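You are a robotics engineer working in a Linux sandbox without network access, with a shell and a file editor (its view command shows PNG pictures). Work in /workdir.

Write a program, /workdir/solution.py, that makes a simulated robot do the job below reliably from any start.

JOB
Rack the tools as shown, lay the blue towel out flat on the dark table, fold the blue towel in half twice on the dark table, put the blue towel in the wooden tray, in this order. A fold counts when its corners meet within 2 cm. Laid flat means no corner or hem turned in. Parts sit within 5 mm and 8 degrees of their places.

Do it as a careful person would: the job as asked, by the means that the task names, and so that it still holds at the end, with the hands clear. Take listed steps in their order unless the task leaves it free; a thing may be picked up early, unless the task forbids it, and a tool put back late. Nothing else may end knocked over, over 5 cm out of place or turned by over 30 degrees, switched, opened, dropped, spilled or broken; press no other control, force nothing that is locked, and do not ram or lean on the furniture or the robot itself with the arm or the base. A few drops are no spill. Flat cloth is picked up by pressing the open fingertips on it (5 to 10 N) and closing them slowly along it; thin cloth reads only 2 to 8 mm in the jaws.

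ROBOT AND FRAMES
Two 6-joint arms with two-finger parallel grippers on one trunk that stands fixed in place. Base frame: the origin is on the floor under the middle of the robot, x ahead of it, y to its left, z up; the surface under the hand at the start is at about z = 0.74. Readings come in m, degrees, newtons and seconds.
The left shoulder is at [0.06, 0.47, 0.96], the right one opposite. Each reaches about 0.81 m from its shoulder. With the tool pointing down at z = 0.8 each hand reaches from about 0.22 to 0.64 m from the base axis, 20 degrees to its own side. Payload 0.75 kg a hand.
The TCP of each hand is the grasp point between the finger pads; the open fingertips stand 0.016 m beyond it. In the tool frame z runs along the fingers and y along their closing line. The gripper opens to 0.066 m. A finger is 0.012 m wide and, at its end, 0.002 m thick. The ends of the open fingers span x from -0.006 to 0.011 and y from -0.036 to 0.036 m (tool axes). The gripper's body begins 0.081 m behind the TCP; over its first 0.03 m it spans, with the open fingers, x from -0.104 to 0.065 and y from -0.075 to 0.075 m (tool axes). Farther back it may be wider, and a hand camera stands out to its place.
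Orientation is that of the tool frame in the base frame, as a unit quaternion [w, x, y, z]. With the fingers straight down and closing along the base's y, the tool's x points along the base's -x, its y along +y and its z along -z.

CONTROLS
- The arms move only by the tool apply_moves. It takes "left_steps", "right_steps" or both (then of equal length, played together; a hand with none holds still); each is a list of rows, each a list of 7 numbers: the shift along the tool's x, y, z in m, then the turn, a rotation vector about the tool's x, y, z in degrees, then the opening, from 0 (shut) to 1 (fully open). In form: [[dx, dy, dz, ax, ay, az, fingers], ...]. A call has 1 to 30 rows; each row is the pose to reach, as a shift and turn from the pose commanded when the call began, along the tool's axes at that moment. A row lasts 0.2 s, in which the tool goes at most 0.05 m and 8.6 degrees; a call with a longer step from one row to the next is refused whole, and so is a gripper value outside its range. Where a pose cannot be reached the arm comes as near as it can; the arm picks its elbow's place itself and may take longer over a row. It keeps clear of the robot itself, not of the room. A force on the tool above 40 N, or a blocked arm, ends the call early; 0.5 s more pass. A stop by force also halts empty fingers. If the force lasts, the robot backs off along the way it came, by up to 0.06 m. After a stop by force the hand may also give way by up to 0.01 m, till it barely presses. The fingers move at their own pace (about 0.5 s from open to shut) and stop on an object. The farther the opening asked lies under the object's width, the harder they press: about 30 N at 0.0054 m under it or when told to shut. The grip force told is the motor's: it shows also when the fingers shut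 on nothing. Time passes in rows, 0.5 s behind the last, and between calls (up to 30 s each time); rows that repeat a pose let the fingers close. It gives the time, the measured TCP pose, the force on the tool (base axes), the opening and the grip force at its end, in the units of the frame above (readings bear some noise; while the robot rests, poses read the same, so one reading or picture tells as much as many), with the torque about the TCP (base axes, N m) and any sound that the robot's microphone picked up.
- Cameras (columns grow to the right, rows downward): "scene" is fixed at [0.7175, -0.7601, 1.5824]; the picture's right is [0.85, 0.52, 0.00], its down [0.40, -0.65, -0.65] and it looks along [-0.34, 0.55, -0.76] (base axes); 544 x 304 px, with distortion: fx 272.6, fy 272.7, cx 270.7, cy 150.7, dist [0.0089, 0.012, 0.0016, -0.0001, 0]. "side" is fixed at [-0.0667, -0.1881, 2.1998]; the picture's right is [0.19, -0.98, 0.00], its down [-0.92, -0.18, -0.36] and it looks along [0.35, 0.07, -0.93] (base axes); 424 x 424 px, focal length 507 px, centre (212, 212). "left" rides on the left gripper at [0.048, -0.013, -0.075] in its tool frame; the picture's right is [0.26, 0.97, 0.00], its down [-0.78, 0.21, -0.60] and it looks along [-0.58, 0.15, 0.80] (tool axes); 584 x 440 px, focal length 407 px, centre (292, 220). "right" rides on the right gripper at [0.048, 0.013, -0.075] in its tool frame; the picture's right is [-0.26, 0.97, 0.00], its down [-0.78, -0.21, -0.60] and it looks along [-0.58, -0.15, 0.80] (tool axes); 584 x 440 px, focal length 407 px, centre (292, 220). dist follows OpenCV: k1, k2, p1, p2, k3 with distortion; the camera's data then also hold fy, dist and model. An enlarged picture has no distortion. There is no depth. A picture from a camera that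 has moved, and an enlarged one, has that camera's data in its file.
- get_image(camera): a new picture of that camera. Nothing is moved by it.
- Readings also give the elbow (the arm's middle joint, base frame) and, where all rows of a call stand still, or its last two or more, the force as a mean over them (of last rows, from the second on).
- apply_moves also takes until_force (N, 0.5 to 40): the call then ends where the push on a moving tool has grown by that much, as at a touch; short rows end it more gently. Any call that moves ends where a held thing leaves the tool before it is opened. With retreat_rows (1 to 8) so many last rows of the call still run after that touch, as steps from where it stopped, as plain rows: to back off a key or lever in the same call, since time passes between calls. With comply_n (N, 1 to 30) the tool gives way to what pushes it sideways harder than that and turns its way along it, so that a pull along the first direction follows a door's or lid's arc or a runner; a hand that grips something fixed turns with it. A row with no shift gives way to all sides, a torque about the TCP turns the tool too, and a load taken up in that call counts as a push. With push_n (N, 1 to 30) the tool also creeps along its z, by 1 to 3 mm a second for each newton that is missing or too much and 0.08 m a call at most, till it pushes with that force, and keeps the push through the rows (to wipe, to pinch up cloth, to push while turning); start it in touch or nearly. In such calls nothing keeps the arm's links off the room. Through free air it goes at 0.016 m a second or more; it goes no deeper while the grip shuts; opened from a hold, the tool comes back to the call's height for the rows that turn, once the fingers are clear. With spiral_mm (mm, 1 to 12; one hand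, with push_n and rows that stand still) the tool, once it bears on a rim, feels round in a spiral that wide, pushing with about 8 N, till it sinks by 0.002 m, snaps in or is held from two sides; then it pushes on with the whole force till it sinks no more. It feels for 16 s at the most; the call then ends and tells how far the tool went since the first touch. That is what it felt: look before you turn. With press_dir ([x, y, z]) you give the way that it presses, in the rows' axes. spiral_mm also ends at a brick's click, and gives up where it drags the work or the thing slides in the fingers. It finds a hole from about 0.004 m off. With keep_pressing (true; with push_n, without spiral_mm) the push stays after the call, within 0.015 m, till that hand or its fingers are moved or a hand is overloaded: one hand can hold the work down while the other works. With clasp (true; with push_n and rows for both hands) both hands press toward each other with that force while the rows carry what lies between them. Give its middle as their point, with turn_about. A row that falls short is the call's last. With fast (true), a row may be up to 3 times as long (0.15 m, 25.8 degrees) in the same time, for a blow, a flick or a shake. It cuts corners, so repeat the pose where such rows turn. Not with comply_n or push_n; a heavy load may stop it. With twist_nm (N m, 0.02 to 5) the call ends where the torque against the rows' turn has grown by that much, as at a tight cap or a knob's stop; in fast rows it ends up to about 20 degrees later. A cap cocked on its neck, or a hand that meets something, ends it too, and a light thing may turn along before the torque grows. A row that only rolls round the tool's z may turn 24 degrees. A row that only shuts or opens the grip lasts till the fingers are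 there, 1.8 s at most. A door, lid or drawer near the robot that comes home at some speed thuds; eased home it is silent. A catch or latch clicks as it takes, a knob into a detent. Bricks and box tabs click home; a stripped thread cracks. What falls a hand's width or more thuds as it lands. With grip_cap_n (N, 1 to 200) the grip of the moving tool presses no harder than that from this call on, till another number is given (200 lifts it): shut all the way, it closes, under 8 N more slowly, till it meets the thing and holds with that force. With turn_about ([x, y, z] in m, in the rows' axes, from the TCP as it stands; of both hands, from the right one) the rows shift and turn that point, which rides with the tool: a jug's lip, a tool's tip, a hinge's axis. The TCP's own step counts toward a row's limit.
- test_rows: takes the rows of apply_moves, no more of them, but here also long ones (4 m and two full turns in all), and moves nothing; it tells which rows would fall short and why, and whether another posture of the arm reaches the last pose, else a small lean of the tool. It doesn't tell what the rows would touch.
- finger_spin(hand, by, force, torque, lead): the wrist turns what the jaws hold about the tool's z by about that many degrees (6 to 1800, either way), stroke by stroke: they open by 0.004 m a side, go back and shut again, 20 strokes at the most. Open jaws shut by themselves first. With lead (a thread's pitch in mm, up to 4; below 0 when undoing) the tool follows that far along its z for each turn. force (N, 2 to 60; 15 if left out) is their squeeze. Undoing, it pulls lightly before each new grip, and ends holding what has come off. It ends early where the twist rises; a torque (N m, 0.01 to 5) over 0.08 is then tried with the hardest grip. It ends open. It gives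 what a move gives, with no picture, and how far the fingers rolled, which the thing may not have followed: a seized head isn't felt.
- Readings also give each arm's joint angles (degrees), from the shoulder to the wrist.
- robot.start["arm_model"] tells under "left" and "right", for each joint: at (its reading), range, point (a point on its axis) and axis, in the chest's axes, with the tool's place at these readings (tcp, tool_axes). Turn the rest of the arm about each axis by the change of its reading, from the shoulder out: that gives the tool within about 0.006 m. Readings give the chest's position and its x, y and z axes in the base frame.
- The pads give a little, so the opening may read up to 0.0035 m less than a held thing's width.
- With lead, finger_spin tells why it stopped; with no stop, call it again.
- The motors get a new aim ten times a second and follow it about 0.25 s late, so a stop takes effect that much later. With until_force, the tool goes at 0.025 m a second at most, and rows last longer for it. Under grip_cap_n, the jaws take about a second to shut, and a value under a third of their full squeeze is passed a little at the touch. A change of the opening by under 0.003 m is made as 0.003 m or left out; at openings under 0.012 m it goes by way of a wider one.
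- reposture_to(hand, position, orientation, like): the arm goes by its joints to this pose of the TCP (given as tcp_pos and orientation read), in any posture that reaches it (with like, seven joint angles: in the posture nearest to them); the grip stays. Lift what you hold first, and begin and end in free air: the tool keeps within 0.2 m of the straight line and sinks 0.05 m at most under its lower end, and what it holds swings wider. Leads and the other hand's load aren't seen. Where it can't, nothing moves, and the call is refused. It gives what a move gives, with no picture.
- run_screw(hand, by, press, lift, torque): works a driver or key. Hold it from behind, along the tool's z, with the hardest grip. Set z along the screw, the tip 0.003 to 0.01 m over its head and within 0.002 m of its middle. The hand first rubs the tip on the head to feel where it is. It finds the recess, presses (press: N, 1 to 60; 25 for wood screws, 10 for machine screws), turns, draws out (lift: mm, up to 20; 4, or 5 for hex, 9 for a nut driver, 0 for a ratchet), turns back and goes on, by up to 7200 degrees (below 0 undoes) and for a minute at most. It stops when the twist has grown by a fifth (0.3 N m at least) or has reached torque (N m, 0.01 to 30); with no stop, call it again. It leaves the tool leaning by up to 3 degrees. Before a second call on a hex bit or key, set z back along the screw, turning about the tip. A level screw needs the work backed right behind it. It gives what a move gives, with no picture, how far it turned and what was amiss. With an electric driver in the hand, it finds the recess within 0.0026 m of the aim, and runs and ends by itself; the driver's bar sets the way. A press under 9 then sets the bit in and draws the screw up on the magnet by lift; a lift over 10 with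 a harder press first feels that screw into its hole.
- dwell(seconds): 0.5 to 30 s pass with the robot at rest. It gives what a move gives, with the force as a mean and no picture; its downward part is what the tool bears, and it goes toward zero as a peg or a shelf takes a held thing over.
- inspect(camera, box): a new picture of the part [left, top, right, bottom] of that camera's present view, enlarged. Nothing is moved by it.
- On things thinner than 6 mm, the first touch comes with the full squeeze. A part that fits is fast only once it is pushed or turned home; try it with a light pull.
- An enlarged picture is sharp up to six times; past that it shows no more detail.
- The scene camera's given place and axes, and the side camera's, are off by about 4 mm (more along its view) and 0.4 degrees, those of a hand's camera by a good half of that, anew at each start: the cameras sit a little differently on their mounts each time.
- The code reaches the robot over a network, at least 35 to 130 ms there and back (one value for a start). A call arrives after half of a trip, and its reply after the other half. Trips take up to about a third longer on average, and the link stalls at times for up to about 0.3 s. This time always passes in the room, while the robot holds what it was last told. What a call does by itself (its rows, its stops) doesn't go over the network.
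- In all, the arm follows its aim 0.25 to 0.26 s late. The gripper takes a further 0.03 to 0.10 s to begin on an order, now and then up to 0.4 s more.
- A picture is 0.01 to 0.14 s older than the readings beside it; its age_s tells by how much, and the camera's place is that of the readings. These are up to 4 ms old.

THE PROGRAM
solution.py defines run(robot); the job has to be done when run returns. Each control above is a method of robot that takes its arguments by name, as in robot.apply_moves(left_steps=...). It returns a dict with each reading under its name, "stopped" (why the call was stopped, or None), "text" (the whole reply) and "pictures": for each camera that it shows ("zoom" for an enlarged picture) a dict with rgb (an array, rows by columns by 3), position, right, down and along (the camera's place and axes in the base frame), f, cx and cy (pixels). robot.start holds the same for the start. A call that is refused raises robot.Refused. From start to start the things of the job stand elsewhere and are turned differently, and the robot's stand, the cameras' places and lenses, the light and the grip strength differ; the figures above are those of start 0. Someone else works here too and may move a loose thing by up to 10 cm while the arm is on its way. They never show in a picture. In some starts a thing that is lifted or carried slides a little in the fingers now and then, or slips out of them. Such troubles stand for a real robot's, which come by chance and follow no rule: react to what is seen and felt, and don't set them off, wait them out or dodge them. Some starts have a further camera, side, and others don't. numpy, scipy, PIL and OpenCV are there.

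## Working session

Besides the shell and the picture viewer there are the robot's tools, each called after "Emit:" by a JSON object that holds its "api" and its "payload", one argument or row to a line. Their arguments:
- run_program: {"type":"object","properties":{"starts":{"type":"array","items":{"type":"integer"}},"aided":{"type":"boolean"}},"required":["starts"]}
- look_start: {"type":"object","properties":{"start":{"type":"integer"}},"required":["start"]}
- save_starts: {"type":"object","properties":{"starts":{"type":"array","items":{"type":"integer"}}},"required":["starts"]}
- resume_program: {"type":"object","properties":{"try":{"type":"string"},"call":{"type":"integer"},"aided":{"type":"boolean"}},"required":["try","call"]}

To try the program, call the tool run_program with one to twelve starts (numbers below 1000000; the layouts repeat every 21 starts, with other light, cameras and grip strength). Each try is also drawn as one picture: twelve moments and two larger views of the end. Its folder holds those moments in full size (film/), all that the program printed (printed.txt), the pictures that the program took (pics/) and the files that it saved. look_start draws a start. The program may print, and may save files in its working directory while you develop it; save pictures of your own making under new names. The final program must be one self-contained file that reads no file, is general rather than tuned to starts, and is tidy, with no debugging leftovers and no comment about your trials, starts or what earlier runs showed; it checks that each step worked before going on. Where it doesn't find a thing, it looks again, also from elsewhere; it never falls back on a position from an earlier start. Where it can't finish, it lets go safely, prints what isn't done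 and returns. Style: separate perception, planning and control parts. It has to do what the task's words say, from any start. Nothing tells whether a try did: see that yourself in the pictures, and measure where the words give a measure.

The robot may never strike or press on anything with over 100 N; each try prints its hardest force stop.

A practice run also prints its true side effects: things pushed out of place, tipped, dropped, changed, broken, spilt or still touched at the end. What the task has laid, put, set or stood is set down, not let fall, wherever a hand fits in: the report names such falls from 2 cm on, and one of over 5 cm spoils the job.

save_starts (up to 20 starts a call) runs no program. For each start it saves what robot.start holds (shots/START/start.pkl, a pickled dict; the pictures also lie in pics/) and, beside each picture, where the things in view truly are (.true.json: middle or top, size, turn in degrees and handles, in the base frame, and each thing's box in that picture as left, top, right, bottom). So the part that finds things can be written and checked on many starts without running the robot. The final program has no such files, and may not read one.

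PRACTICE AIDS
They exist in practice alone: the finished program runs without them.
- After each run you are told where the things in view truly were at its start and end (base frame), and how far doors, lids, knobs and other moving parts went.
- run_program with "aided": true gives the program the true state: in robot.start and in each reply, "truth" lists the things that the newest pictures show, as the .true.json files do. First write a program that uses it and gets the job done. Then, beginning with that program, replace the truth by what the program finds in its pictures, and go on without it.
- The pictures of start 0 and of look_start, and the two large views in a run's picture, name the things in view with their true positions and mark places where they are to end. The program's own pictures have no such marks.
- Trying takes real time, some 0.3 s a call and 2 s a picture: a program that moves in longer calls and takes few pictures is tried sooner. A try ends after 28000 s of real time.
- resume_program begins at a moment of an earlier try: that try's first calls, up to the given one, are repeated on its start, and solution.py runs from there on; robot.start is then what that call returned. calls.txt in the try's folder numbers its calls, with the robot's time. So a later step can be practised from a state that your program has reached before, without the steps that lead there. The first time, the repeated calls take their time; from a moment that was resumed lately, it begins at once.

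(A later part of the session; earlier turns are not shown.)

```bash
cd /workdir; wc -l src/*.py; cat src/r_towel.py
```

```text
   302 src/a_geometry.py
   224 src/b_views.py
   117 src/c_things.py
   190 src/d_thing_sight.py
   254 src/e_towel_sight.py
   174 src/g_planning.py
   167 src/h_towel_plan.py
    96 src/i_rack_plan.py
   274 src/m_control.py
   105 src/p_survey.py
   261 src/q_rack.py
   521 src/r_towel.py
  2685 total
# ======================================================================================
# Control: the towel
# ======================================================================================

TOWEL_SEARCH = np.array([(0.62, -0.35), (0.42, -0.10), (0.40, -0.45), (0.62, 0.0), (0.42, 0.25), (0.65, -0.60)])
TOWEL_STEPS = ("lay the towel flat", "fold it in half", "fold it in half again", "put it in the tray")
STAGE_HEIGHTS = CLOTH_Z + np.array([0.0, 0.0, 0.001, 0.003, 0.009])  # of the towel's outline after so many of the steps


class TowelWork:
    """Spreads, folds and puts away the towel."""

    def __init__(self, body, things):
        self.body, self.arms, self.planners, self.room = body, body.arms, body.planners, body.room
        self.things = things
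        self.place = TOWEL_SEARCH[0]
        self.done = 0  # of its steps
        self.inner = {}
        self.misses = []

    def holds(self, hand):
        return self.arms[hand].grip == 0 and self.arms[hand].width > 0.001

    def park(self, *hands):
        goals = {}
        for hand in hands:
            model, place = self.body.models[hand], np.array([0.36, SIDE[hand] * 0.34, 1.06])
            goals[hand] = model.inverse(Pose(place, attitude(model.heading(place), 10.0)))
        self.body.travel({hand: goal for hand, goal in goals.items() if np.abs(goal - self.arms[hand].command).max() > 1.0})

    def view_from_above(self, hand, place, distance, avoid=()):
        spot = at_height(place, TABLE_Z)
        goal = self.planners[hand].viewpoint(spot, distance, 10.0, avoid=avoid)
        if goal is None:
            return None
        self.body.travel({hand: goal}, hold=2, grips={hand: MAX_OPENING})
        return self.body.look(hand)

    def view_of_place(self, target, views):
        """A view from above by the nearer hand, but rather by one that has taken few of these views."""
        hand = min(HANDS, key=lambda h: length(target - self.body.models[h].shoulder[:2]) + 0.1 * sum(v.model.hand == h for v in views))
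        if length(self.arms[OTHER[hand]].pose.p[:2] - target) < 0.25:
            self.park(OTHER[hand])
        return self.view_from_above(hand, target, 0.40, [view.pose.p for view in views])

    def views_round(self, place):
        """Views of the table either side of this place, by both hands at once; else one view by the nearer hand."""
        goals = {}
        for hand in HANDS:
            spot = at_height(place + [-0.02, 0.11 * SIDE[hand]], TABLE_Z)
            if length((spot - self.body.models[hand].shoulder)[:2]) < 0.68:
                goal = self.planners[hand].viewpoint(spot, 0.45, 14.0, -20.0 * SIDE[hand], other=goals.get(OTHER[hand], False))
                goals.update({} if goal is None else {hand: goal})
        if len(goals) < 2:
            return list(filter(None, [self.view_of_place(place, [])]))
        self.body.travel(goals, hold=2, grips=dict.fromkeys(goals, MAX_OPENING))
        return [self.body.look(hand) for hand in goals]

    def note_place(self, views):
        towel = TowelMap(views)
        if towel.found:
            self.place = towel.centre

    def map_towel(self, z=CLOTH_Z):
        """Look at the towel from above till its whole outline is seen; if it is not at its last place, search the table."""
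        for place in [self.place, *TOWEL_SEARCH]:
            towel = TowelMap(self.views_round(place), z)
            if towel.found:
                break
        else:
            raise Trouble("the towel is not found")
        while len(towel.views) < 5:
            unseen = towel.unseen_rim()
            if len(unseen) < 10 and len(towel.views) >= 2:
                break
            target = towel.centre if len(unseen) < 10 else (towel.centre + unseen[np.argmax(length(unseen - towel.centre))]) / 2
            view = self.view_of_place(target, towel.views)
            better = view and TowelMap(towel.views + [view], z)
            if not (better and better.found):
                break
            towel = better
        self.place = towel.centre
        note('MAP', len(towel.views), 'share %.3f misfit %.4f un %.2f' % (towel.share(), towel.misfit(towel.rectangle().size), towel.unevenness()), towel.rectangle().size, [round(c.flaw, 1) for c in towel.corners()], corners_now(self, False))  #DEV
        return towel

    def work_fingers(self, hands, openings, force, inward, **how):
        """Take the pressing fingers through these openings while the hands go so far toward their inner fingers."""
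        first = self.arms[next(iter(hands))].grip
        t = (openings - first) / (openings[-1] - first + 1e-9)
        quiver = np.outer(np.arange(len(t)) % 2, np.eye(6)[5]) * 0.6 * (inward == 0)
        rows = {hand: resampled(self.arms[hand].model.straight(self.arms[hand].command, self.aim_inward(hand, inward)), t) + quiver for hand in hands}
        self.body.play(rows, dict.fromkeys(hands, openings), **self.body.pushing(hands, force), **how)

    def inward(self, hand):
        return self.inner[hand] * unit(self.arms[hand].aim.R[:2, 1])

    def aim_inward(self, hand, distance):
        return Pose(self.arms[hand].aim.p + at_height(distance * self.inward(hand), 0.0), self.arms[hand].aim.R)

    def touch_down(self, targets, force, **how):
        """From just above the targets, press the fingertips on the cloth."""
        for height in (0.01, -0.001):
            self.body.settle({hand: raised(t, height) for hand, t in targets.items()})
        self.body.press(targets, force, 4, **how)

    def close_on_cloth(self, targets, force, anchored, opening=PINCH_OPENING):
        """From just above the targets: press the open fingertips on the cloth and close them slowly along it."""
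        self.touch_down(targets, force)
        for hand in targets: show(self.body, hand, 'pressed %s' % (self.arms[hand].pose.p - targets[hand].p))  #DEV
        if opening != PINCH_OPENING: self.body.look('right')  #DEV
        self.work_fingers(targets, np.append(np.linspace(opening, 0.0, 9)[1:], [0.0] * 3), force, anchored * opening / 2, grip_cap_n=CLOTH_SQUEEZE)
        for cap in (0.8 * CLOTH_SQUEEZE, CLOTH_SQUEEZE):
            weak = [hand for hand in targets if self.holds(hand) and self.arms[hand].squeeze < 0.5 * CLOTH_SQUEEZE]
            if weak:
                self.body.set_grips(dict.fromkeys(weak, 0.0), grip_cap_n=cap)
        note('pinched', *['%s %.1f/%.0f' % (h, self.arms[h].width * 1e3, self.arms[h].squeeze) for h in targets])  #DEV

    def hover(self, pinches, opening=PINCH_OPENING):
        """Bring the open hands over their pinches; returns the tool poses on the cloth."""
        if pinches is None:
            note('no pinch plan')  #DEV
            raise Slip
        targets = {hand: self.body.models[hand].forward(pinch.posture) for hand, pinch in pinches.items()}
        self.inner.update({hand: pinch.inner for hand, pinch in pinches.items()})
        close = len(targets) == 2 and length(targets["left"].p - targets["right"].p) < 0.2
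        for back, aside, height in [(0.02, 0.08, 0.09)] * bool(close) + [(0.0, 0.0, 0.06)]:
            self.body.travel({hand: self.body.models[hand].inverse(Pose(t.p + [-back, aside * SIDE[hand], height], t.R)) for hand, t in targets.items()},
                             hold=1, grips=dict.fromkeys(pinches, opening), gap=0.02)
        return targets

    def pinch(self, targets, anchored=False):
        """Pinch the cloth below the hands; a hand that gets none of it tries again, with more weight on one finger."""
        self.body.settle({hand: raised(t, 0.028) for hand, t in targets.items()})
        for force, lean in ((8.0, 0.0), (10.0, 1.0), (10.0, -1.0)):
            self.close_on_cloth({hand: Pose(t.p, t.R @ turn(0, lean)) for hand, t in targets.items()}, force, anchored)
            for hand in targets: self.body.look(hand)  #DEV
            targets = {hand: t for hand, t in targets.items() if not self.holds(hand)}
            if not targets:
                return
            self.open_on_cloth(targets, anchored * PINCH_OPENING / 2)
            self.body.lift(targets, 0.04)
        self.misses += [t.p[:2] for t in targets.values()]
        raise Slip

    def plan(self, places, **how):
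        busy = any(self.holds(hand) or self.arms[hand].fingertip[2] < TABLE_Z + 0.03 for hand in HANDS if hand not in places)
        return plan_pinches(self.planners, places, other=None if busy else False, **how)

    def pinch_tip(self, hand, tip, later_turn=0.0):
        self.pinch(self.hover(self.plan({hand: (tip.place + TIP_DEPTH * tip.inward, tip.inward, 0.0, later_turn)})))

    def lower(self, hands, height, shift=np.zeros(2), floor=CLOTH_Z):
        """Bring the fingertips down to this height over the floor."""
        self.body.settle({hand: tool_at(at_height(self.arms[hand].fingertip[:2] + shift, floor + height), self.arms[hand].pose.R) for hand in hands})

    def open_on_cloth(self, hands, outward):
        """Opened while they press and go so far outward, the fingers pull their pleat smooth again."""
        self.work_fingers(hands, np.append(np.linspace(0.012, PINCH_OPENING, 7), PINCH_OPENING), 5.0, -outward, grip_cap_n=NO_CAP)

    def let_go(self, hands):
        """Open the fingers and draw them up."""
        self.body.set_grips(dict.fromkeys(hands, 0.025), grip_cap_n=NO_CAP)
        self.body.lift(hands, 0.09)

    def yaws(self, turned=0.0):
        return {hand: yaw_of(arm.aim.R) + turned for hand, arm in self.arms.items()}

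    def carry(self, middle, z, apart, yaws, speed=0.15, hold=0, upright=False):
        """Bring the hands either side of the middle, so far apart from right to left."""
        places = {hand: at_height(middle + SIDE[hand] * apart / 2, z) for hand in yaws}
        starts = {hand: self.arms[hand].command for hand in yaws}
        goals = plan_holds(self.planners, places, yaws, starts, upright)
        self.body.follow(carrying_paths(self.planners, starts, goals), speed, hold)
        if not all(self.holds(hand) for hand in goals):
            note('LOST')  #DEV
            raise Slip

    def holding(self):
        return [hand for hand in HANDS if self.holds(hand)]

    def grips(self):
        """The middle between the fingertips that hold the cloth, and the way from the right one to the left."""
        tips = np.array([self.arms[hand].fingertip[:2] for hand in self.holding()])
        return tips.mean(0), tips[0] - tips[-1]

    def hoist(self, drop, longest=0.0, turned=None, upright=False):
        """Lift the cloth till it hangs free, and draw it taut between the hands, to this span at the most."""
        yaws, (middle, apart) = {hand: self.yaws()[hand] for hand in self.holding()}, self.grips()
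        for height, speed in ((0.05, 0.1), (drop + 0.09, 0.18)):
            self.carry(middle, CLOTH_Z + height, apart, yaws, speed, upright=upright)
        span, gain = length(apart), np.inf
        while span < longest - 0.008 and gain > 0.016:
            self.carry(middle, CLOTH_Z + drop + 0.09, unit(apart) * min(span + 0.03, longest), yaws, hold=1)
            gain = length(self.grips()[1]) - span
            span += gain
            note('stretch', span, gain, longest)  #DEV
        turned = wrap(90.0 - bearing(apart)) if turned is None else turned
        return Hang({hand: yaw + turned for hand, yaw in yaws.items()}, span * direction(bearing(apart) + turned), drop, upright)

    def bring(self, hang, middle, height, speed=0.12, hold=0, upright=False):
        """Bring the hands either side of this place, at this height over the table."""
        self.carry(np.asarray(middle), CLOTH_Z + height, hang.apart, hang.yaws, speed, hold, upright or hang.upright)

    def sway(self, hang, middle):
        """Swing the cloth to and fro, so that what lies on top of it falls down."""
        self.bring(hang, middle, hang.drop + 0.09, 0.15)
        swing = 0.035 * np.append(np.tile([1.0, 0.0, -1.0, 0.0], 3), [0.0] * 3)
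        aims = {hand: self.arms[hand].aim for hand in hang.yaws}
        self.body.play({hand: self.body.models[hand].inverse(Pose(aim.p + np.outer(swing, [1.0, 0.0, 0.0]), aim.R)) for hand, aim in aims.items()})

    def lay_forward(self, hang, end, back=0.0):
        """Let the cloth down before the table, so much farther back, and draw it over the edge till the hands are at the end."""
        start, height = np.array([BEFORE_TABLE - back, end[1]]), min(hang.drop - 0.05, end[0] - BEFORE_TABLE - 0.11)
        self.bring(hang, start + 2.0 * back * AHEAD, hang.drop + 0.08, 0.15, hold=3)
        note('hung', corners_now(self))  #DEV
        if back:
            self.bring(hang, start, hang.drop + 0.03, hold=1)
        self.bring(hang, start, height)
        note('dipped', corners_now(self))  #DEV
        self.bring(hang, end - (height + 0.025) * AHEAD, height)
        self.bring(hang, end - 0.02 * AHEAD, 0.025, 0.10, upright=True)
        self.lower(hang.yaws, 0.007, 0.02 * AHEAD)
        note('down', corners_now(self), [(self.arms[h].fingertip[:2] * 1e3).round() for h in hang.yaws])  #DEV
        self.let_go(hang.yaws)

    def pin(self, corners, onward):
        """Press the fingertips on the cloth inside these far corners, from where the hands can go on by that shift."""
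        places = {hand: (corner - [0.02, 0.035 * SIDE[hand]], LEFTWARD, 0.0, 0.0, 45.0, False, onward) for hand, corner in corners.items()}
        targets = self.hover(self.plan(places), 0.02)
        self.body.settle({hand: raised(t, 0.028) for hand, t in targets.items()})
        self.touch_down(targets, 6.0, keep_pressing=True)

    def drag(self, corners, centre):
        """Slide the pinned far corners to where they belong, and lift the hands."""
        aside = np.clip(centre[1] - (corners["left"][1] + corners["right"][1]) / 2, -0.03, 0.03)
        shifts = {hand: (np.clip(centre[0] + TOWEL_SHORT / 2 - corners[hand][0], 0.02, 0.14), aside + 0.004 * SIDE[hand]) for hand in HANDS}
        self.body.shift({hand: shifted(arm.aim, shifts[hand]) for hand, arm in self.arms.items()}, 0.05, 1, push_n=6.0)
        note('pulled', shifts, corners_now(self))  #DEV
        self.body.lift(HANDS, 0.09)

    def pull_in(self, towel, centre):
        """Drag the towel that hangs over the table's edge onto the table."""
        corners = {hand: towel.outer_corner([1.0, SIDE[hand]]) for hand in HANDS}
        self.pin(corners, (centre[0] + TOWEL_SHORT / 2 - min(corner[0] for corner in corners.values())) * AHEAD)
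        self.drag(corners, centre)

    def lay_backward(self, hang, centre):
        """Draw the cloth down toward the robot till the held hem hangs over the table's edge, and drag it back by its far corners.

        One hand at a time changes over, so that the towel cannot slide off.
< truncated lines 265-277 >
...owel = view and TowelMap([view])
            if not (towel and towel.found and towel.outline[:, 0].max() > TABLE_FRONT + 0.12):
                raise Slip
            corners[hand] = towel.outer_corner([1.0, SIDE[hand]])
            note('far', hand, corners[hand], corners_now(self, False))  #DEV
            self.pin({hand: corners[hand]}, (centre[0] + TOWEL_SHORT / 2 - end - free) * AHEAD)
        self.drag(corners, centre)

    def set_down(self, centre):
        """Put on the table whatever the hands still hold, and open them."""
        idle = [hand for hand in HANDS if not self.holds(hand)]
        for hand in idle:
            if self.arms[hand].grip == 0 or self.arms[hand].fingertip[2] < TABLE_Z + 0.03:
                self.let_go([hand])
        for hand in sorted(HANDS, key=lambda hand: -self.arms[hand].fingertip[0]):
            arm = self.arms[hand]
            if self.holding() == [hand] and (arm.fingertip[2] > TABLE_Z + 0.08 or arm.fingertip[0] < TABLE_FRONT + 0.03):
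                self.park(OTHER[hand])
                with suppress(Slip, Trouble):
                    for z in (max(arm.fingertip[2], TABLE_Z + 0.40), TABLE_Z + 0.04):
                        self.carry(centre + [0.03, 0.05 * SIDE[hand]], z, np.zeros(2), {hand: self.yaws()[hand]})
            if arm.grip == 0:
                self.let_go([hand])

    def pick_heap(self, towel):
        """Pinch an outer tip of the heap with the right hand, a true corner if one shows."""
        rim = towel.outline[::6]
        share, inward, _ = towel.around(rim)
        places = rim + TIP_DEPTH * inward
        cost = 12.0 * share + sum(2.0 * (length(places - miss) < 0.04) for miss in self.misses)
        cost -= sum(1.5 * (length(rim - corner.place) < 0.008) for corner in towel.corners() if corner.flaw < 1.0)
        found = self.plan({"right": (places, inward, cost)})
        if found is None:
            raise Trouble("the towel is out of reach")
        self.park("left")
        self.pinch(self.hover(found))

    def hang_and_draw(self, tip, way):
        """Let the towel hang from the right hand, then draw it over the table's edge so that its lowest tip trails."""
        arm, none = self.arms["right"], np.zeros(2)
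        shoulder, here = arm.model.shoulder[:2], arm.fingertip[:2]
        entry = tip - way * (tip[0] - BEFORE_TABLE) / way[0]
        self.carry(shoulder + unit(here - shoulder) * min(length(here - shoulder), 0.58), 1.20, none, {"right": self.yaws()["right"]}, 0.2)
        for place, z in ((entry, 1.19), (entry, 1.04), (tip + 0.06 * way, 1.04), (tip + 0.38 * way, 0.775)):
            self.carry(place, z, none, {"right": bearing(way) + 90.0 * np.sign(self.inner["right"])}, 0.18)
        self.lower(["right"], 0.006, 0.015 * way)

    def trailing_corner(self, target, way):
        """The far end of the towel that the right hand has drawn out, as the left hand's camera shows it."""
        views = []
        for _ in range(3):
            views.append(self.view_from_above("left", target, 0.30, [v.pose.p for v in views]))
            if views[-1] is None:
                break
            towel = TowelMap(views)
            if not towel.found:
                target = target + 0.08 * way
                continue
            target = towel.outline[np.argmax(length(towel.outline - self.arms["right"].fingertip[:2]))]
            tip = towel.tip_near(target, 0.02)
            if tip is not None:
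                return towel.corner(tip)
        raise Slip

    def hold_two_points(self, towel):
        """Draw the towel out by tip after tip till it trails by its diagonal, and take the far end with the left hand."""
        tip, way = plan_lane(self.planners, self.room)
        self.pick_heap(towel)
        for least in (0.36, 0.35, 0.30, 0.28):
            self.hang_and_draw(tip, way)
            corner = self.trailing_corner(tip + 0.03 * way, way)
            reach = length(corner.place - self.arms["right"].fingertip[:2])
            note('tip', corner, reach, corners(self.body.robot))  #DEV
            if reach > least:
                self.pinch_tip("left", corner, wrap(-90.0 - bearing(way)))
                return
            self.let_go(["right"])
            self.park("left")
            self.pinch_tip("right", corner)
        raise Slip

    def lay_doubled(self, towel, centre):
        """Lay the towel from the ends of a diagonal, so that its other corners lie open."""
        self.hold_two_points(towel)
        hang = self.hoist(0.21, TOWEL_DIAGONAL - 2 * TIP_DEPTH - PINCH_OPENING + 0.015)
        self.sway(hang, centre - 0.06 * AHEAD)
        self.lay_forward(hang, centre + 0.10 * AHEAD, 0.01)

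    def lay_by_hem(self, towel, centre):
        """Take the best open long edge by its ends, and lay the towel down from it.

        Returns False if no such edge is within reach.
        """
        hems = [hem for hem in towel.hems_from_corners() + towel.hems_on_outline() if hem.length > 0.25]
        note('hems', [(h.length, [(e.place, e.flaw) for e in h.ends]) for h in hems])  #DEV
        for hem in sorted(hems, key=lambda h: sum(0.02 * max(end.flaw, 1.0) + 0.01 * end.place[0] for end in h.ends) - min(h.length, TOWEL_LONG - 0.015)):
            ends = dict(zip(HANDS, sorted(hem.ends, key=lambda end: -end.place[1])))
            apart = ends["left"].place - ends["right"].place
            turned = wrap(90.0 - bearing(apart))
            found = self.plan({hand: (*grip_at(end), 0.0, turned, 15.0 if end.flaw < ROUGH else 60.0) for hand, end in ends.items()}, anchored=True)
            if found is None:
                continue
            self.pinch(self.hover(found), anchored=True)
            drop = np.hypot(TOWEL_SHORT - HEM_INSET - PINCH_OPENING / 2, max(TOWEL_LONG - hem.length - 0.03, 0.0))
            hang = self.hoist(drop, length(self.grips()[1]) + max(TOWEL_LONG - length(apart), 0.0))
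            self.lay_backward(hang, centre)
            return True
        return False

    def spread(self, towel, centre):
        """Work the towel till it lies flat, and return its map."""
        best, stalls, pulls, allowed = 0.0, 0, 0, 1.0
        for _ in range(30):
            if towel.unevenness() < allowed:
                return towel
            share = towel.share()
            allowed += 0.05 * (share > 0.94)
            pulls = pulls + 1 if share > 0.32 and towel.outline[:, 0].min() < TABLE_FRONT + 0.003 and not pulls else 0
            with suppress(Slip, Trouble):
                if pulls:
                    self.pull_in(towel, centre)
                else:
                    best, stalls = max(best, share), 0 if share > min(best + 0.03, 0.92) else stalls + 1
                    if not (share > 0.27 and stalls < 2 and self.lay_by_hem(towel, centre)):
                        best, stalls = 0.0, 0
                        self.lay_doubled(towel, centre)
            self.set_down(centre)
            self.place = centre
            towel = self.map_towel()
        raise Trouble("the towel does not come to lie flat")

    def fold_sheet(self, towel, fold):
        """Lift the flat towel by the ends of its middle stripe, and lay it with its halves on each other."""
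        box = towel.rectangle()
        along, way = box.axes[0] * np.sign(box.axes[0][1]), box.axes[1]
        places = {hand: towel.middle_line(box.centre + SIDE[hand] * (box.size[0] / 2 - 0.025) * along, way) for hand in HANDS}
        targets = self.hover(self.plan({hand: (place, way) for hand, place in places.items()}, slack=0.0))
        bias = towel.middle_from_stripe(way) - TOP_SHORTER[0] * np.sign(way[0])
        for hand, target in targets.items():
            step = way_to_stripe([self.body.look(hand)], (target.p + target.R @ FINGERTIP)[:2], way)
            note('stripe', hand, step, bias)  #DEV
            if step is not None:
                targets[hand] = Pose(target.p + at_height((step + bias) * way, 0.0), target.R)
        self.pinch(targets)
        self.place = fold - TOWEL_SHORT / 4 * AHEAD
        self.lay_forward(self.hoist((TOWEL_SHORT - PINCH_OPENING) / 2), fold - PINCH_OPENING / 2 * AHEAD)

    def fold_strip(self, towel, fold):
        """Lift the strip by both ends of its middle line, and lay it with its halves on each other.

        Only a pinch at the closed side gets both layers. It raises a ridge across the strip, which the other hand then takes.
        """
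        box = towel.rectangle()
        way, outward = box.axes[0], box.axes[1] * np.sign(box.axes[1][0])
        inside = [towel.middle_line(box.centre + side * (box.size[1] / 2 - 0.03) * outward, way) for side in (1.0, -1.0)]
        closed, opened = towel.edge_from(inside[0], outward), towel.edge_from(inside[1], -outward)
        draw = RIDGE_DRAW * outward
        far, found = plan_ridge(self.planners, closed - FOLD_INSET * outward + draw, opened + OPEN_INSET * outward + draw)
        targets, near = self.hover(found), OTHER[far]
        step = TowelMap([self.body.look(far)], CLOTH_Z + 0.002).edge_from(inside[0], outward) - closed
        note('edge', far, closed, opened, step, [round(np.degrees(np.arccos(-t.R[2, 2]))) for t in targets.values()], [round(yaw_of(t.R)) for t in targets.values()])  #DEV
        aside = TOP_SHORTER[1] * SIDE[far] * across(outward)
        targets = {far: shifted(targets[far], aside + step * (length(step) < 0.008)), near: shifted(targets[near], aside)}
        self.body.settle({hand: raised(target, 0.028) for hand, target in targets.items()})
        self.touch_down({near: targets[near]}, 6.0)
        surface = Pose(at_height(targets[near].p, self.arms[near].pose.p[2]), targets[near].R)
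        note('surface', (surface.p - targets[near].p)[2])  #DEV
        self.body.lift([near], 0.02)
        self.body.settle({near: shifted(targets[near], -draw - 0.012 * outward, 0.028)})
        self.pinch({far: shifted(targets[far], -draw)})
        note('gathered', corners(self.body.robot), spread_of(self.body.robot))  #DEV
        self.body.steer(far, raised(targets[far], VAR['tent']), 0.04)
        self.body.steer(near, raised(surface, 0.02))
        self.body.look(near)  #DEV
        note('tent', corners(self.body.robot), spread_of(self.body.robot))  #DEV
        self.body.steer(near, raised(surface, VAR['over']))
        miss(self.body, near, raised(surface, VAR['over']))  #DEV
        self.body.set_grips({near: 0.0}, 6, grip_cap_n=CLOTH_SQUEEZE)
        self.body.look(near)  #DEV
        note('gathered', self.arms[near].width, self.arms[near].squeeze, self.grips(), corners(self.body.robot), spread_of(self.body.robot))  #DEV
        if len(self.holding()) < 2:
            raise Slip
        self.place = fold - TOWEL_LONG / 4 * AHEAD
        self.lay_forward(self.hoist((TOWEL_LONG - PINCH_OPENING) / 2, upright=True), fold - PINCH_OPENING / 2 * AHEAD)

    def take_packet(self, towel):
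        """Pinch the middle of the second fold, with one finger on top and the other beside it. Returns the way out through it."""
        box = towel.rectangle()
        outward = box.axes[0] * np.sign(box.axes[0][0])
        inside = towel.middle_line(box.centre + (box.size[0] / 2 - 0.03) * outward, across(outward))
        edge = towel.edge_from(inside, outward)
        self.park("left")
        target = self.hover(self.plan({"right": (edge - (PACKET_DEPTH - PACKET_OPENING / 2) * outward, -outward)}, slack=0.0, anchored=True), PACKET_OPENING)["right"]
        step = TowelMap([self.body.look("right")], CLOTH_Z + 0.004).edge_from(inside, outward) - edge
        note('edge', edge, step)  #DEV
        target = tool_at(target.p + target.R @ FINGERTIP + at_height(step * (length(step) < 0.012), 0.002), target.R @ turn(0, -self.inner["right"] * 4.5))
        self.body.settle({"right": raised(target, 0.028)})
        self.close_on_cloth({"right": target}, 8.0, True, PACKET_OPENING)
        self.body.look("right")  #DEV
        note('gathered', corners(self.body.robot), spread_of(self.body.robot))  #DEV
        if self.arms["right"].width < PACKET_THICKNESS:
            self.open_on_cloth(["right"], PINCH_OPENING / 2)
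            raise Slip
        return outward

    def find_tray(self):
        """The inside of the tray, from a new look at it."""
        if not self.things.sight_again("tray"):
            raise Trouble("the tray is not found")
        pose = self.things.poses["tray"]
        note('tray', told(self.body, 'tray', pose))  #DEV
        return Rectangle(pose.p[:2], pose.R[:2, :2].T, TRAY_INSIDE)

    def into_tray(self, towel):
        """Take the folded towel by its fold and draw it over the rim into the tray."""
        tray = self.find_tray()
        outward, way = self.take_packet(towel), -tray.axes[0] * np.sign(tray.axes[0][1])
        self.place = tray.centre
        hang = self.hoist(TOWEL_LONG / 2 - 0.01, turned=wrap(bearing(way) - bearing(outward)), upright=True)
        self.bring(hang, tray.centre - 0.17 * way, hang.drop + 0.07, 0.15, hold=3)
        for along, height in VAR.get('tray', TRAY_PATH):
            note('tray', corners_now(self), spread_of(self.body.robot))  #DEV
            self.bring(hang, tray.centre + along * way, height, 0.10)
        self.lower(["right"], 0.008, 0.008 * way, TABLE_Z + 0.008)
        note('tray', corners_now(self), spread_of(self.body.robot))  #DEV
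        self.let_go(["right"])

    def confirmed(self, tried, towel, leeway):
        """How many of the steps the map shows to hold, after so many were tried."""
        if tried == 4 and towel.is_folded(2, leeway + 0.003) and towel.lies_in(self.find_tray()):
            return 4
        if tried >= 3 and towel.is_folded(2, leeway) and abs(towel.rectangle().axes[0] @ AHEAD) > 0.8:
            return 3
        return 2 if tried >= 2 and towel.is_folded(1, leeway) else 0

    def fold_and_store(self):
        """Do the steps in their order. If a map shows that one has gone wrong, the towel is spread anew."""
        centre, tried, leeway = plan_spot(self.planners, self.room), 0, VAR.get('leeway', 0.0)
        for _ in range(40):
            towel = self.map_towel(STAGE_HEIGHTS[tried])
            self.done = self.confirmed(tried, towel, leeway)
            note('STAGE', tried, self.done, towel.rectangle().size, spread_of(self.body.robot))  #DEV
            if self.done == len(TOWEL_STEPS):
                return
            if self.done == 0:
                leeway += 0.0007 * (tried > 0)
                towel, self.done = self.spread(towel, centre), 1
                note('FLAT')  #DEV
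            tried = self.done + 1
            with suppress(Slip, Trouble):
                if tried == 2:
                    self.fold_sheet(towel, np.array([FIRST_FOLD_X, centre[1]]))
                elif tried == 3:
                    self.fold_strip(towel, plan_packet(self.planners, self.room))
                else:
                    self.into_tray(towel)
            self.set_down(centre)
        raise Trouble("the folds do not come out true")
```

```bash
cd /workdir; cat src/h_towel_plan.py
```

```text
# ======================================================================================
# Planning: where and how to work the towel
# ======================================================================================

PINCH_OPENING = 0.056
PACKET_OPENING, PACKET_DEPTH = 0.048, 0.033
PACKET_THICKNESS = 0.007  # the least that the jaws read with all layers of the folded towel in them
FIRST_FOLD_X = 0.445
# The way of the hand that lays the folded towel in the tray: how far beyond the tray's middle, and how high.
TRAY_PATH = ((-0.16, 0.20), (-0.08, 0.195), (-0.01, 0.11), (0.04, 0.04), (0.06, 0.025))
CLOTH_SQUEEZE = 15.0
TIP_DEPTH = 0.040  # from a tip of the cloth to the middle of a pinch that closes toward it
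SIDE_INSET, HEM_INSET = 0.022, 0.036  # from the short and the long edge to the middle of a pinch at a true corner
FINGER_HALF_WIDTH = 0.005
FOLD_INSET, OPEN_INSET = 0.008, 0.018  # from the strip's closed and its open edge to the pinches that make the second fold
RIDGE_DRAW = 0.010  # so far the pinch at the closed edge is drawn outward, which raises the ridge at the open one
TOP_SHORTER = (0.0035, 0.002)  # each fold lies so far from the middle, toward the half that comes to lie on top
TILT_CREEP = 0.00012  # for each degree of tilt, pressed fingers end so much farther out
BEFORE_TABLE = TABLE_FRONT - 0.04  # cloth that hangs here is wiped straight by the table's edge as it is drawn on
AHEAD, LEFTWARD = np.eye(2)

# A posture on the cloth, and the side (along the tool's y) of the inner finger.
Pinch = namedtuple("Pinch", "posture inner cost")
# The yaws of the hands that hold the cloth, the way from the right one to the left, how far the cloth hangs down,
# and whether the two tips of each hand are to stay level.
Hang = namedtuple("Hang", "yaws apart drop upright")


def beyond_reach(planner, places, reach):
    return np.maximum(length(places - planner.model.shoulder[:2]) - reach, 0.0)


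def plan_lane(planners, room):
    """A free strip along which the right hand can draw out the towel: where its tip is to end, and the direction."""
    x, y, angle = options(np.arange(0.33, 0.44, 0.01), np.arange(-0.12, 0.20, 0.01), np.arange(-60.0, -19.0, 5.0))
    tip, way = np.stack([x, y], -1), direction(angle)
    entry = tip - way * ((x - BEFORE_TABLE) / way[:, 0])[:, None]
    strip = entry[:, None] + np.linspace(0.0, 1.0, 14)[:, None] * (tip + 0.39 * way - entry)[:, None]
    cost = np.maximum(0.10 - room.distance(at_height(strip, TABLE_Z), ["base plate"]), 0.0).max(-1)
    cost += 2.0 * (beyond_reach(planners["right"], entry, 0.70) + beyond_reach(planners["right"], strip[:, -1], 0.66)
                   + beyond_reach(planners["left"], tip + 0.06 * way, 0.58))
    best = np.argmin(cost + 0.01 * np.abs(angle + 45.0) / 20 + 0.05 * length(tip - [0.36, 0.04]))
    return tip[best], way[best]


def plan_spot(planners, room):
    """Middle of the place for the flat towel, whose long edges run along the table's front edge."""
    centre = np.stack(options(np.arange(0.405, 0.426, 0.005), np.arange(-0.20, 0.16, 0.005)), -1)
    half = np.array([TOWEL_SHORT, TOWEL_LONG]) / 2
    cost = 2.0 * room.crowding(centre - 0.02 * AHEAD, half + 0.02 * AHEAD, 0.04) + 0.4 * room.crowding(centre, half, 0.10)
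    for hand in HANDS:
        hold = centre + (half - 0.025) * [1.0, SIDE[hand]]
        cost += (beyond_reach(planners[hand], hold, 0.56) / 0.15) ** 2 + 0.5 * room.crowding(hold, 0.0, 0.10, over=0.85)
    return centre[np.argmin(cost + 0.2 * length(centre - [0.42, -0.02]) + 25.0 * np.maximum(0.415 - centre[:, 0], 0.0))]


def plan_run(planners, room, y):
    """How far out the hanging towel may touch down, to be drawn toward the robot from there."""
    x = np.arange(0.50, 0.605, 0.01)
    middle = np.stack([x, 0 * x + y], -1)
    cost = np.maximum.accumulate(room.crowding(middle, (0.01, TOWEL_LONG / 2), 0.04))
    cost += sum(3.0 * beyond_reach(planners[hand], middle + SIDE[hand] * 0.16 * LEFTWARD, 0.65) for hand in HANDS)
    return x[np.argmin(cost - x)]


def ridge_choices(planner, place, along, slack):
    """Postures for a pinch that raises a ridge about along this way, with the lower corners of the fingers at the place."""
    flip, off, tilt = options((0.0, 180.0), np.unique(np.linspace(-slack, slack, 5)), np.arange(-45.0, 46.0, 3.0))
    yaw = bearing(along) + flip + off
    poses = tool_at(at_height(place - TILT_CREEP * tilt[:, None] * direction(yaw), CLOTH_Z), attitude(yaw, tilt))
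    poses = Pose(poses.p - poses.R[..., 0] * FINGER_HALF_WIDTH * np.clip(tilt / 4, -1.0, 1.0)[:, None], poses.R)
    ranking = planner.ranked(poses, (tilt / 30) ** 2 + np.abs(off) / 8, gap=0.006, most=100, opening=PINCH_OPENING, touch_table=True, other=False)
    return [Pinch(choice.posture, 1.0, choice.cost) for choice in ranking]


def plan_ridge(planners, far_place, near_place):
    """Which hand is to pinch at the far place, and a Pinch for each hand (or None)."""
    along = unit(far_place - near_place)
    plans = [(far, choose_together(planners, {far: ridge_choices(planners[far], far_place, along, 0.0),
                                              OTHER[far]: ridge_choices(planners[OTHER[far]], near_place, along, 24.0)}, 0.024)) for far in HANDS]
    return min(plans, key=lambda plan: sum(pinch.cost for pinch in plan[1].values()) if plan[1] else np.inf)


def pinch_choices(planner, places, inward, cost=0.0, later_turn=0.0, slack=25.0, anchored=False, onward=0.0, z=CLOTH_Z, **how):
    """Postures for a pinch at one of the places that closes about along the inward way, the best first.

    The fingers start either side of the place and meet there; if anchored, they meet where the inner one starts.
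    The hand has to be able to go on by the onward shift.
    """
    places, inward = np.atleast_2d(places), np.atleast_2d(inward)
    index, flip, off, tilt = options(np.arange(len(places)), (-90.0, 90.0), np.unique(np.linspace(-slack, slack, 11)), np.arange(-24.0, 43.0, 6.0))
    closing = bearing(inward)[index] + off
    follow = direction(closing) * anchored * PINCH_OPENING / 2 + onward
    creep = direction(closing + flip) * TILT_CREEP * tilt[:, None]
    poses = tool_at(at_height(places[index] - creep, z), attitude(closing + flip, tilt))
    roll = wrap(closing + flip - planner.model.heading(places[index]))
    cost = (np.broadcast_to(cost, len(places))[index] + np.abs(off) / 20 + np.abs(tilt) / 30 + np.abs(roll) / 200
            + np.maximum(np.maximum(np.abs(roll), np.abs(roll + later_turn)) - 110.0, 0.0) / 20)
    fine = planner.usable(Pose(poses.p + at_height(follow, 0.0), poses.R))[1] > 0
    fine &= places[index, 0] - np.abs(direction(closing)[:, 0]) * PINCH_OPENING / 2 > TABLE_FRONT + 0.008
    return [Pinch(choice.posture, -np.sign(flip[choice.index]), choice.cost)
            for choice in planner.ranked(poses, np.where(fine, cost, np.inf), gap=0.006, most=40, opening=PINCH_OPENING, touch_table=True, **how)]


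def grip_at(corner):
    """Place and inward way of a pinch at this end of a long edge. It closes along the short edge, so that this hangs straight."""
    short_edge = across(corner.long_edge) * np.sign(across(corner.long_edge) @ corner.inward)
    return corner.place + SIDE_INSET * corner.long_edge + HEM_INSET * short_edge, short_edge


def plan_pinches(planners, places, **how):
    """A Pinch for each hand at its (places, inward ways[, cost, later turn]), or None."""
    return choose_together(planners, {hand: pinch_choices(planners[hand], *place, **how) for hand, place in places.items()})


def hold_choices(planner, place, yaw, like, slack, upright, roll):
    """Postures with the fingertips at the place, at about this yaw and much like the posture given.

    If upright, both tips are level. The wrist rolls no farther than so much, since a full turn would twist the cloth.
    """
    axes = planner.model.forward(like).R
    pointing = turn(2, upright * (yaw - yaw_of(axes))) @ axes[:, 2]
    off, toward, angle = options(np.linspace(-slack, slack, 7), (0.0, 180.0) if upright else np.arange(-80.0, 81.0, 20.0), np.arange(0.0, 100.0, 6.0))
    poses = tool_at(place, tipped(yaw + off, toward + (yaw + off if upright else planner.model.heading(place)), angle))
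    cost = np.abs(off) / 15 + angle / 40 + length(poses.R[:, :, 2] - pointing) * 2.0
    cost[np.abs(planner.model.inverse(poses)[:, 5] - like[5]) > roll] = np.inf
    return planner.ranked(poses, cost, gap=0.005, most=60, touch_table=True, other=False)


def plan_holds(planners, places, yaws, like, upright=False):
    """Postures in which the hands hold the cloth at these places, much like the postures given."""
    for gap, *how in ((0.024, 10.0, upright, 220.0), (0.016, 10.0, False, 220.0), (0.012, 60.0, False, 220.0), (0.012, 60.0, False, 360.0)):
        found = choose_together(planners, {hand: hold_choices(planners[hand], places[hand], yaw, like[hand], *how) for hand, yaw in yaws.items()}, gap)
        if found is not None:
            return {hand: choice.posture for hand, choice in found.items()}
    note("no hold", places, yaws)  #DEV
    raise Trouble("the arms cannot hold the towel there")


def carrying_paths(planners, starts, goals, splits=2):
    """Paths for the hands that hold the cloth. The distance between two hands changes evenly, and the arms keep apart."""
    models = {hand: planners[hand].model for hand in goals}
    paths = {hand: models[hand].glide(starts[hand], goal) for hand, goal in goals.items()}
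    if len(goals) == 1:
        return paths
    t, half = np.linspace(0.0, 1.0, PATH_POINTS)[:, None], PATH_POINTS // 2
    tools = {hand: models[hand].forward(paths[hand]) for hand in HANDS}
    left, right = (tools[hand].p + tools[hand].R @ FINGERTIP for hand in HANDS)
    span = unit(left - right) * ((1 - t) * length(left[0] - right[0]) + t * length(left[-1] - right[-1]))
    tips = {hand: (left + right + SIDE[hand] * span) / 2 for hand in HANDS}
    paths = {hand: models[hand].glide(starts[hand], goals[hand], tips[hand] - tools[hand].R @ FINGERTIP) for hand in HANDS}
    gaps = planners["left"].gap_to_other(paths["left"], paths["right"])
    if not splits or gaps.min() > min(gaps[0], gaps[-1], 0.014) - 0.002:
        return paths
    halfway = plan_holds(planners, {hand: tips[hand][half] for hand in HANDS}, {hand: yaw_of(tools[hand].R[half]) for hand in HANDS},
                         {hand: paths[hand][half] for hand in HANDS})
    first, second = (carrying_paths(planners, *ends, splits - 1) for ends in ((starts, halfway), (halfway, goals)))
    return {hand: np.concatenate([first[hand], second[hand][1:]])[::2] for hand in HANDS}


def plan_packet(planners, room):
    """Where the middle of the second fold is to lie, for the right hand to take the folded towel from there."""
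    fold = np.stack(options([0.485], np.arange(-0.10, 0.06, 0.005)), -1)
    cost = room.crowding(fold - 0.13 * AHEAD, (0.13, 0.075), 0.04)
    return fold[np.argmin(cost + (beyond_reach(planners["right"], fold, 0.57) / 0.10) ** 2 + 0.5 * np.abs(fold[:, 1]))]
```

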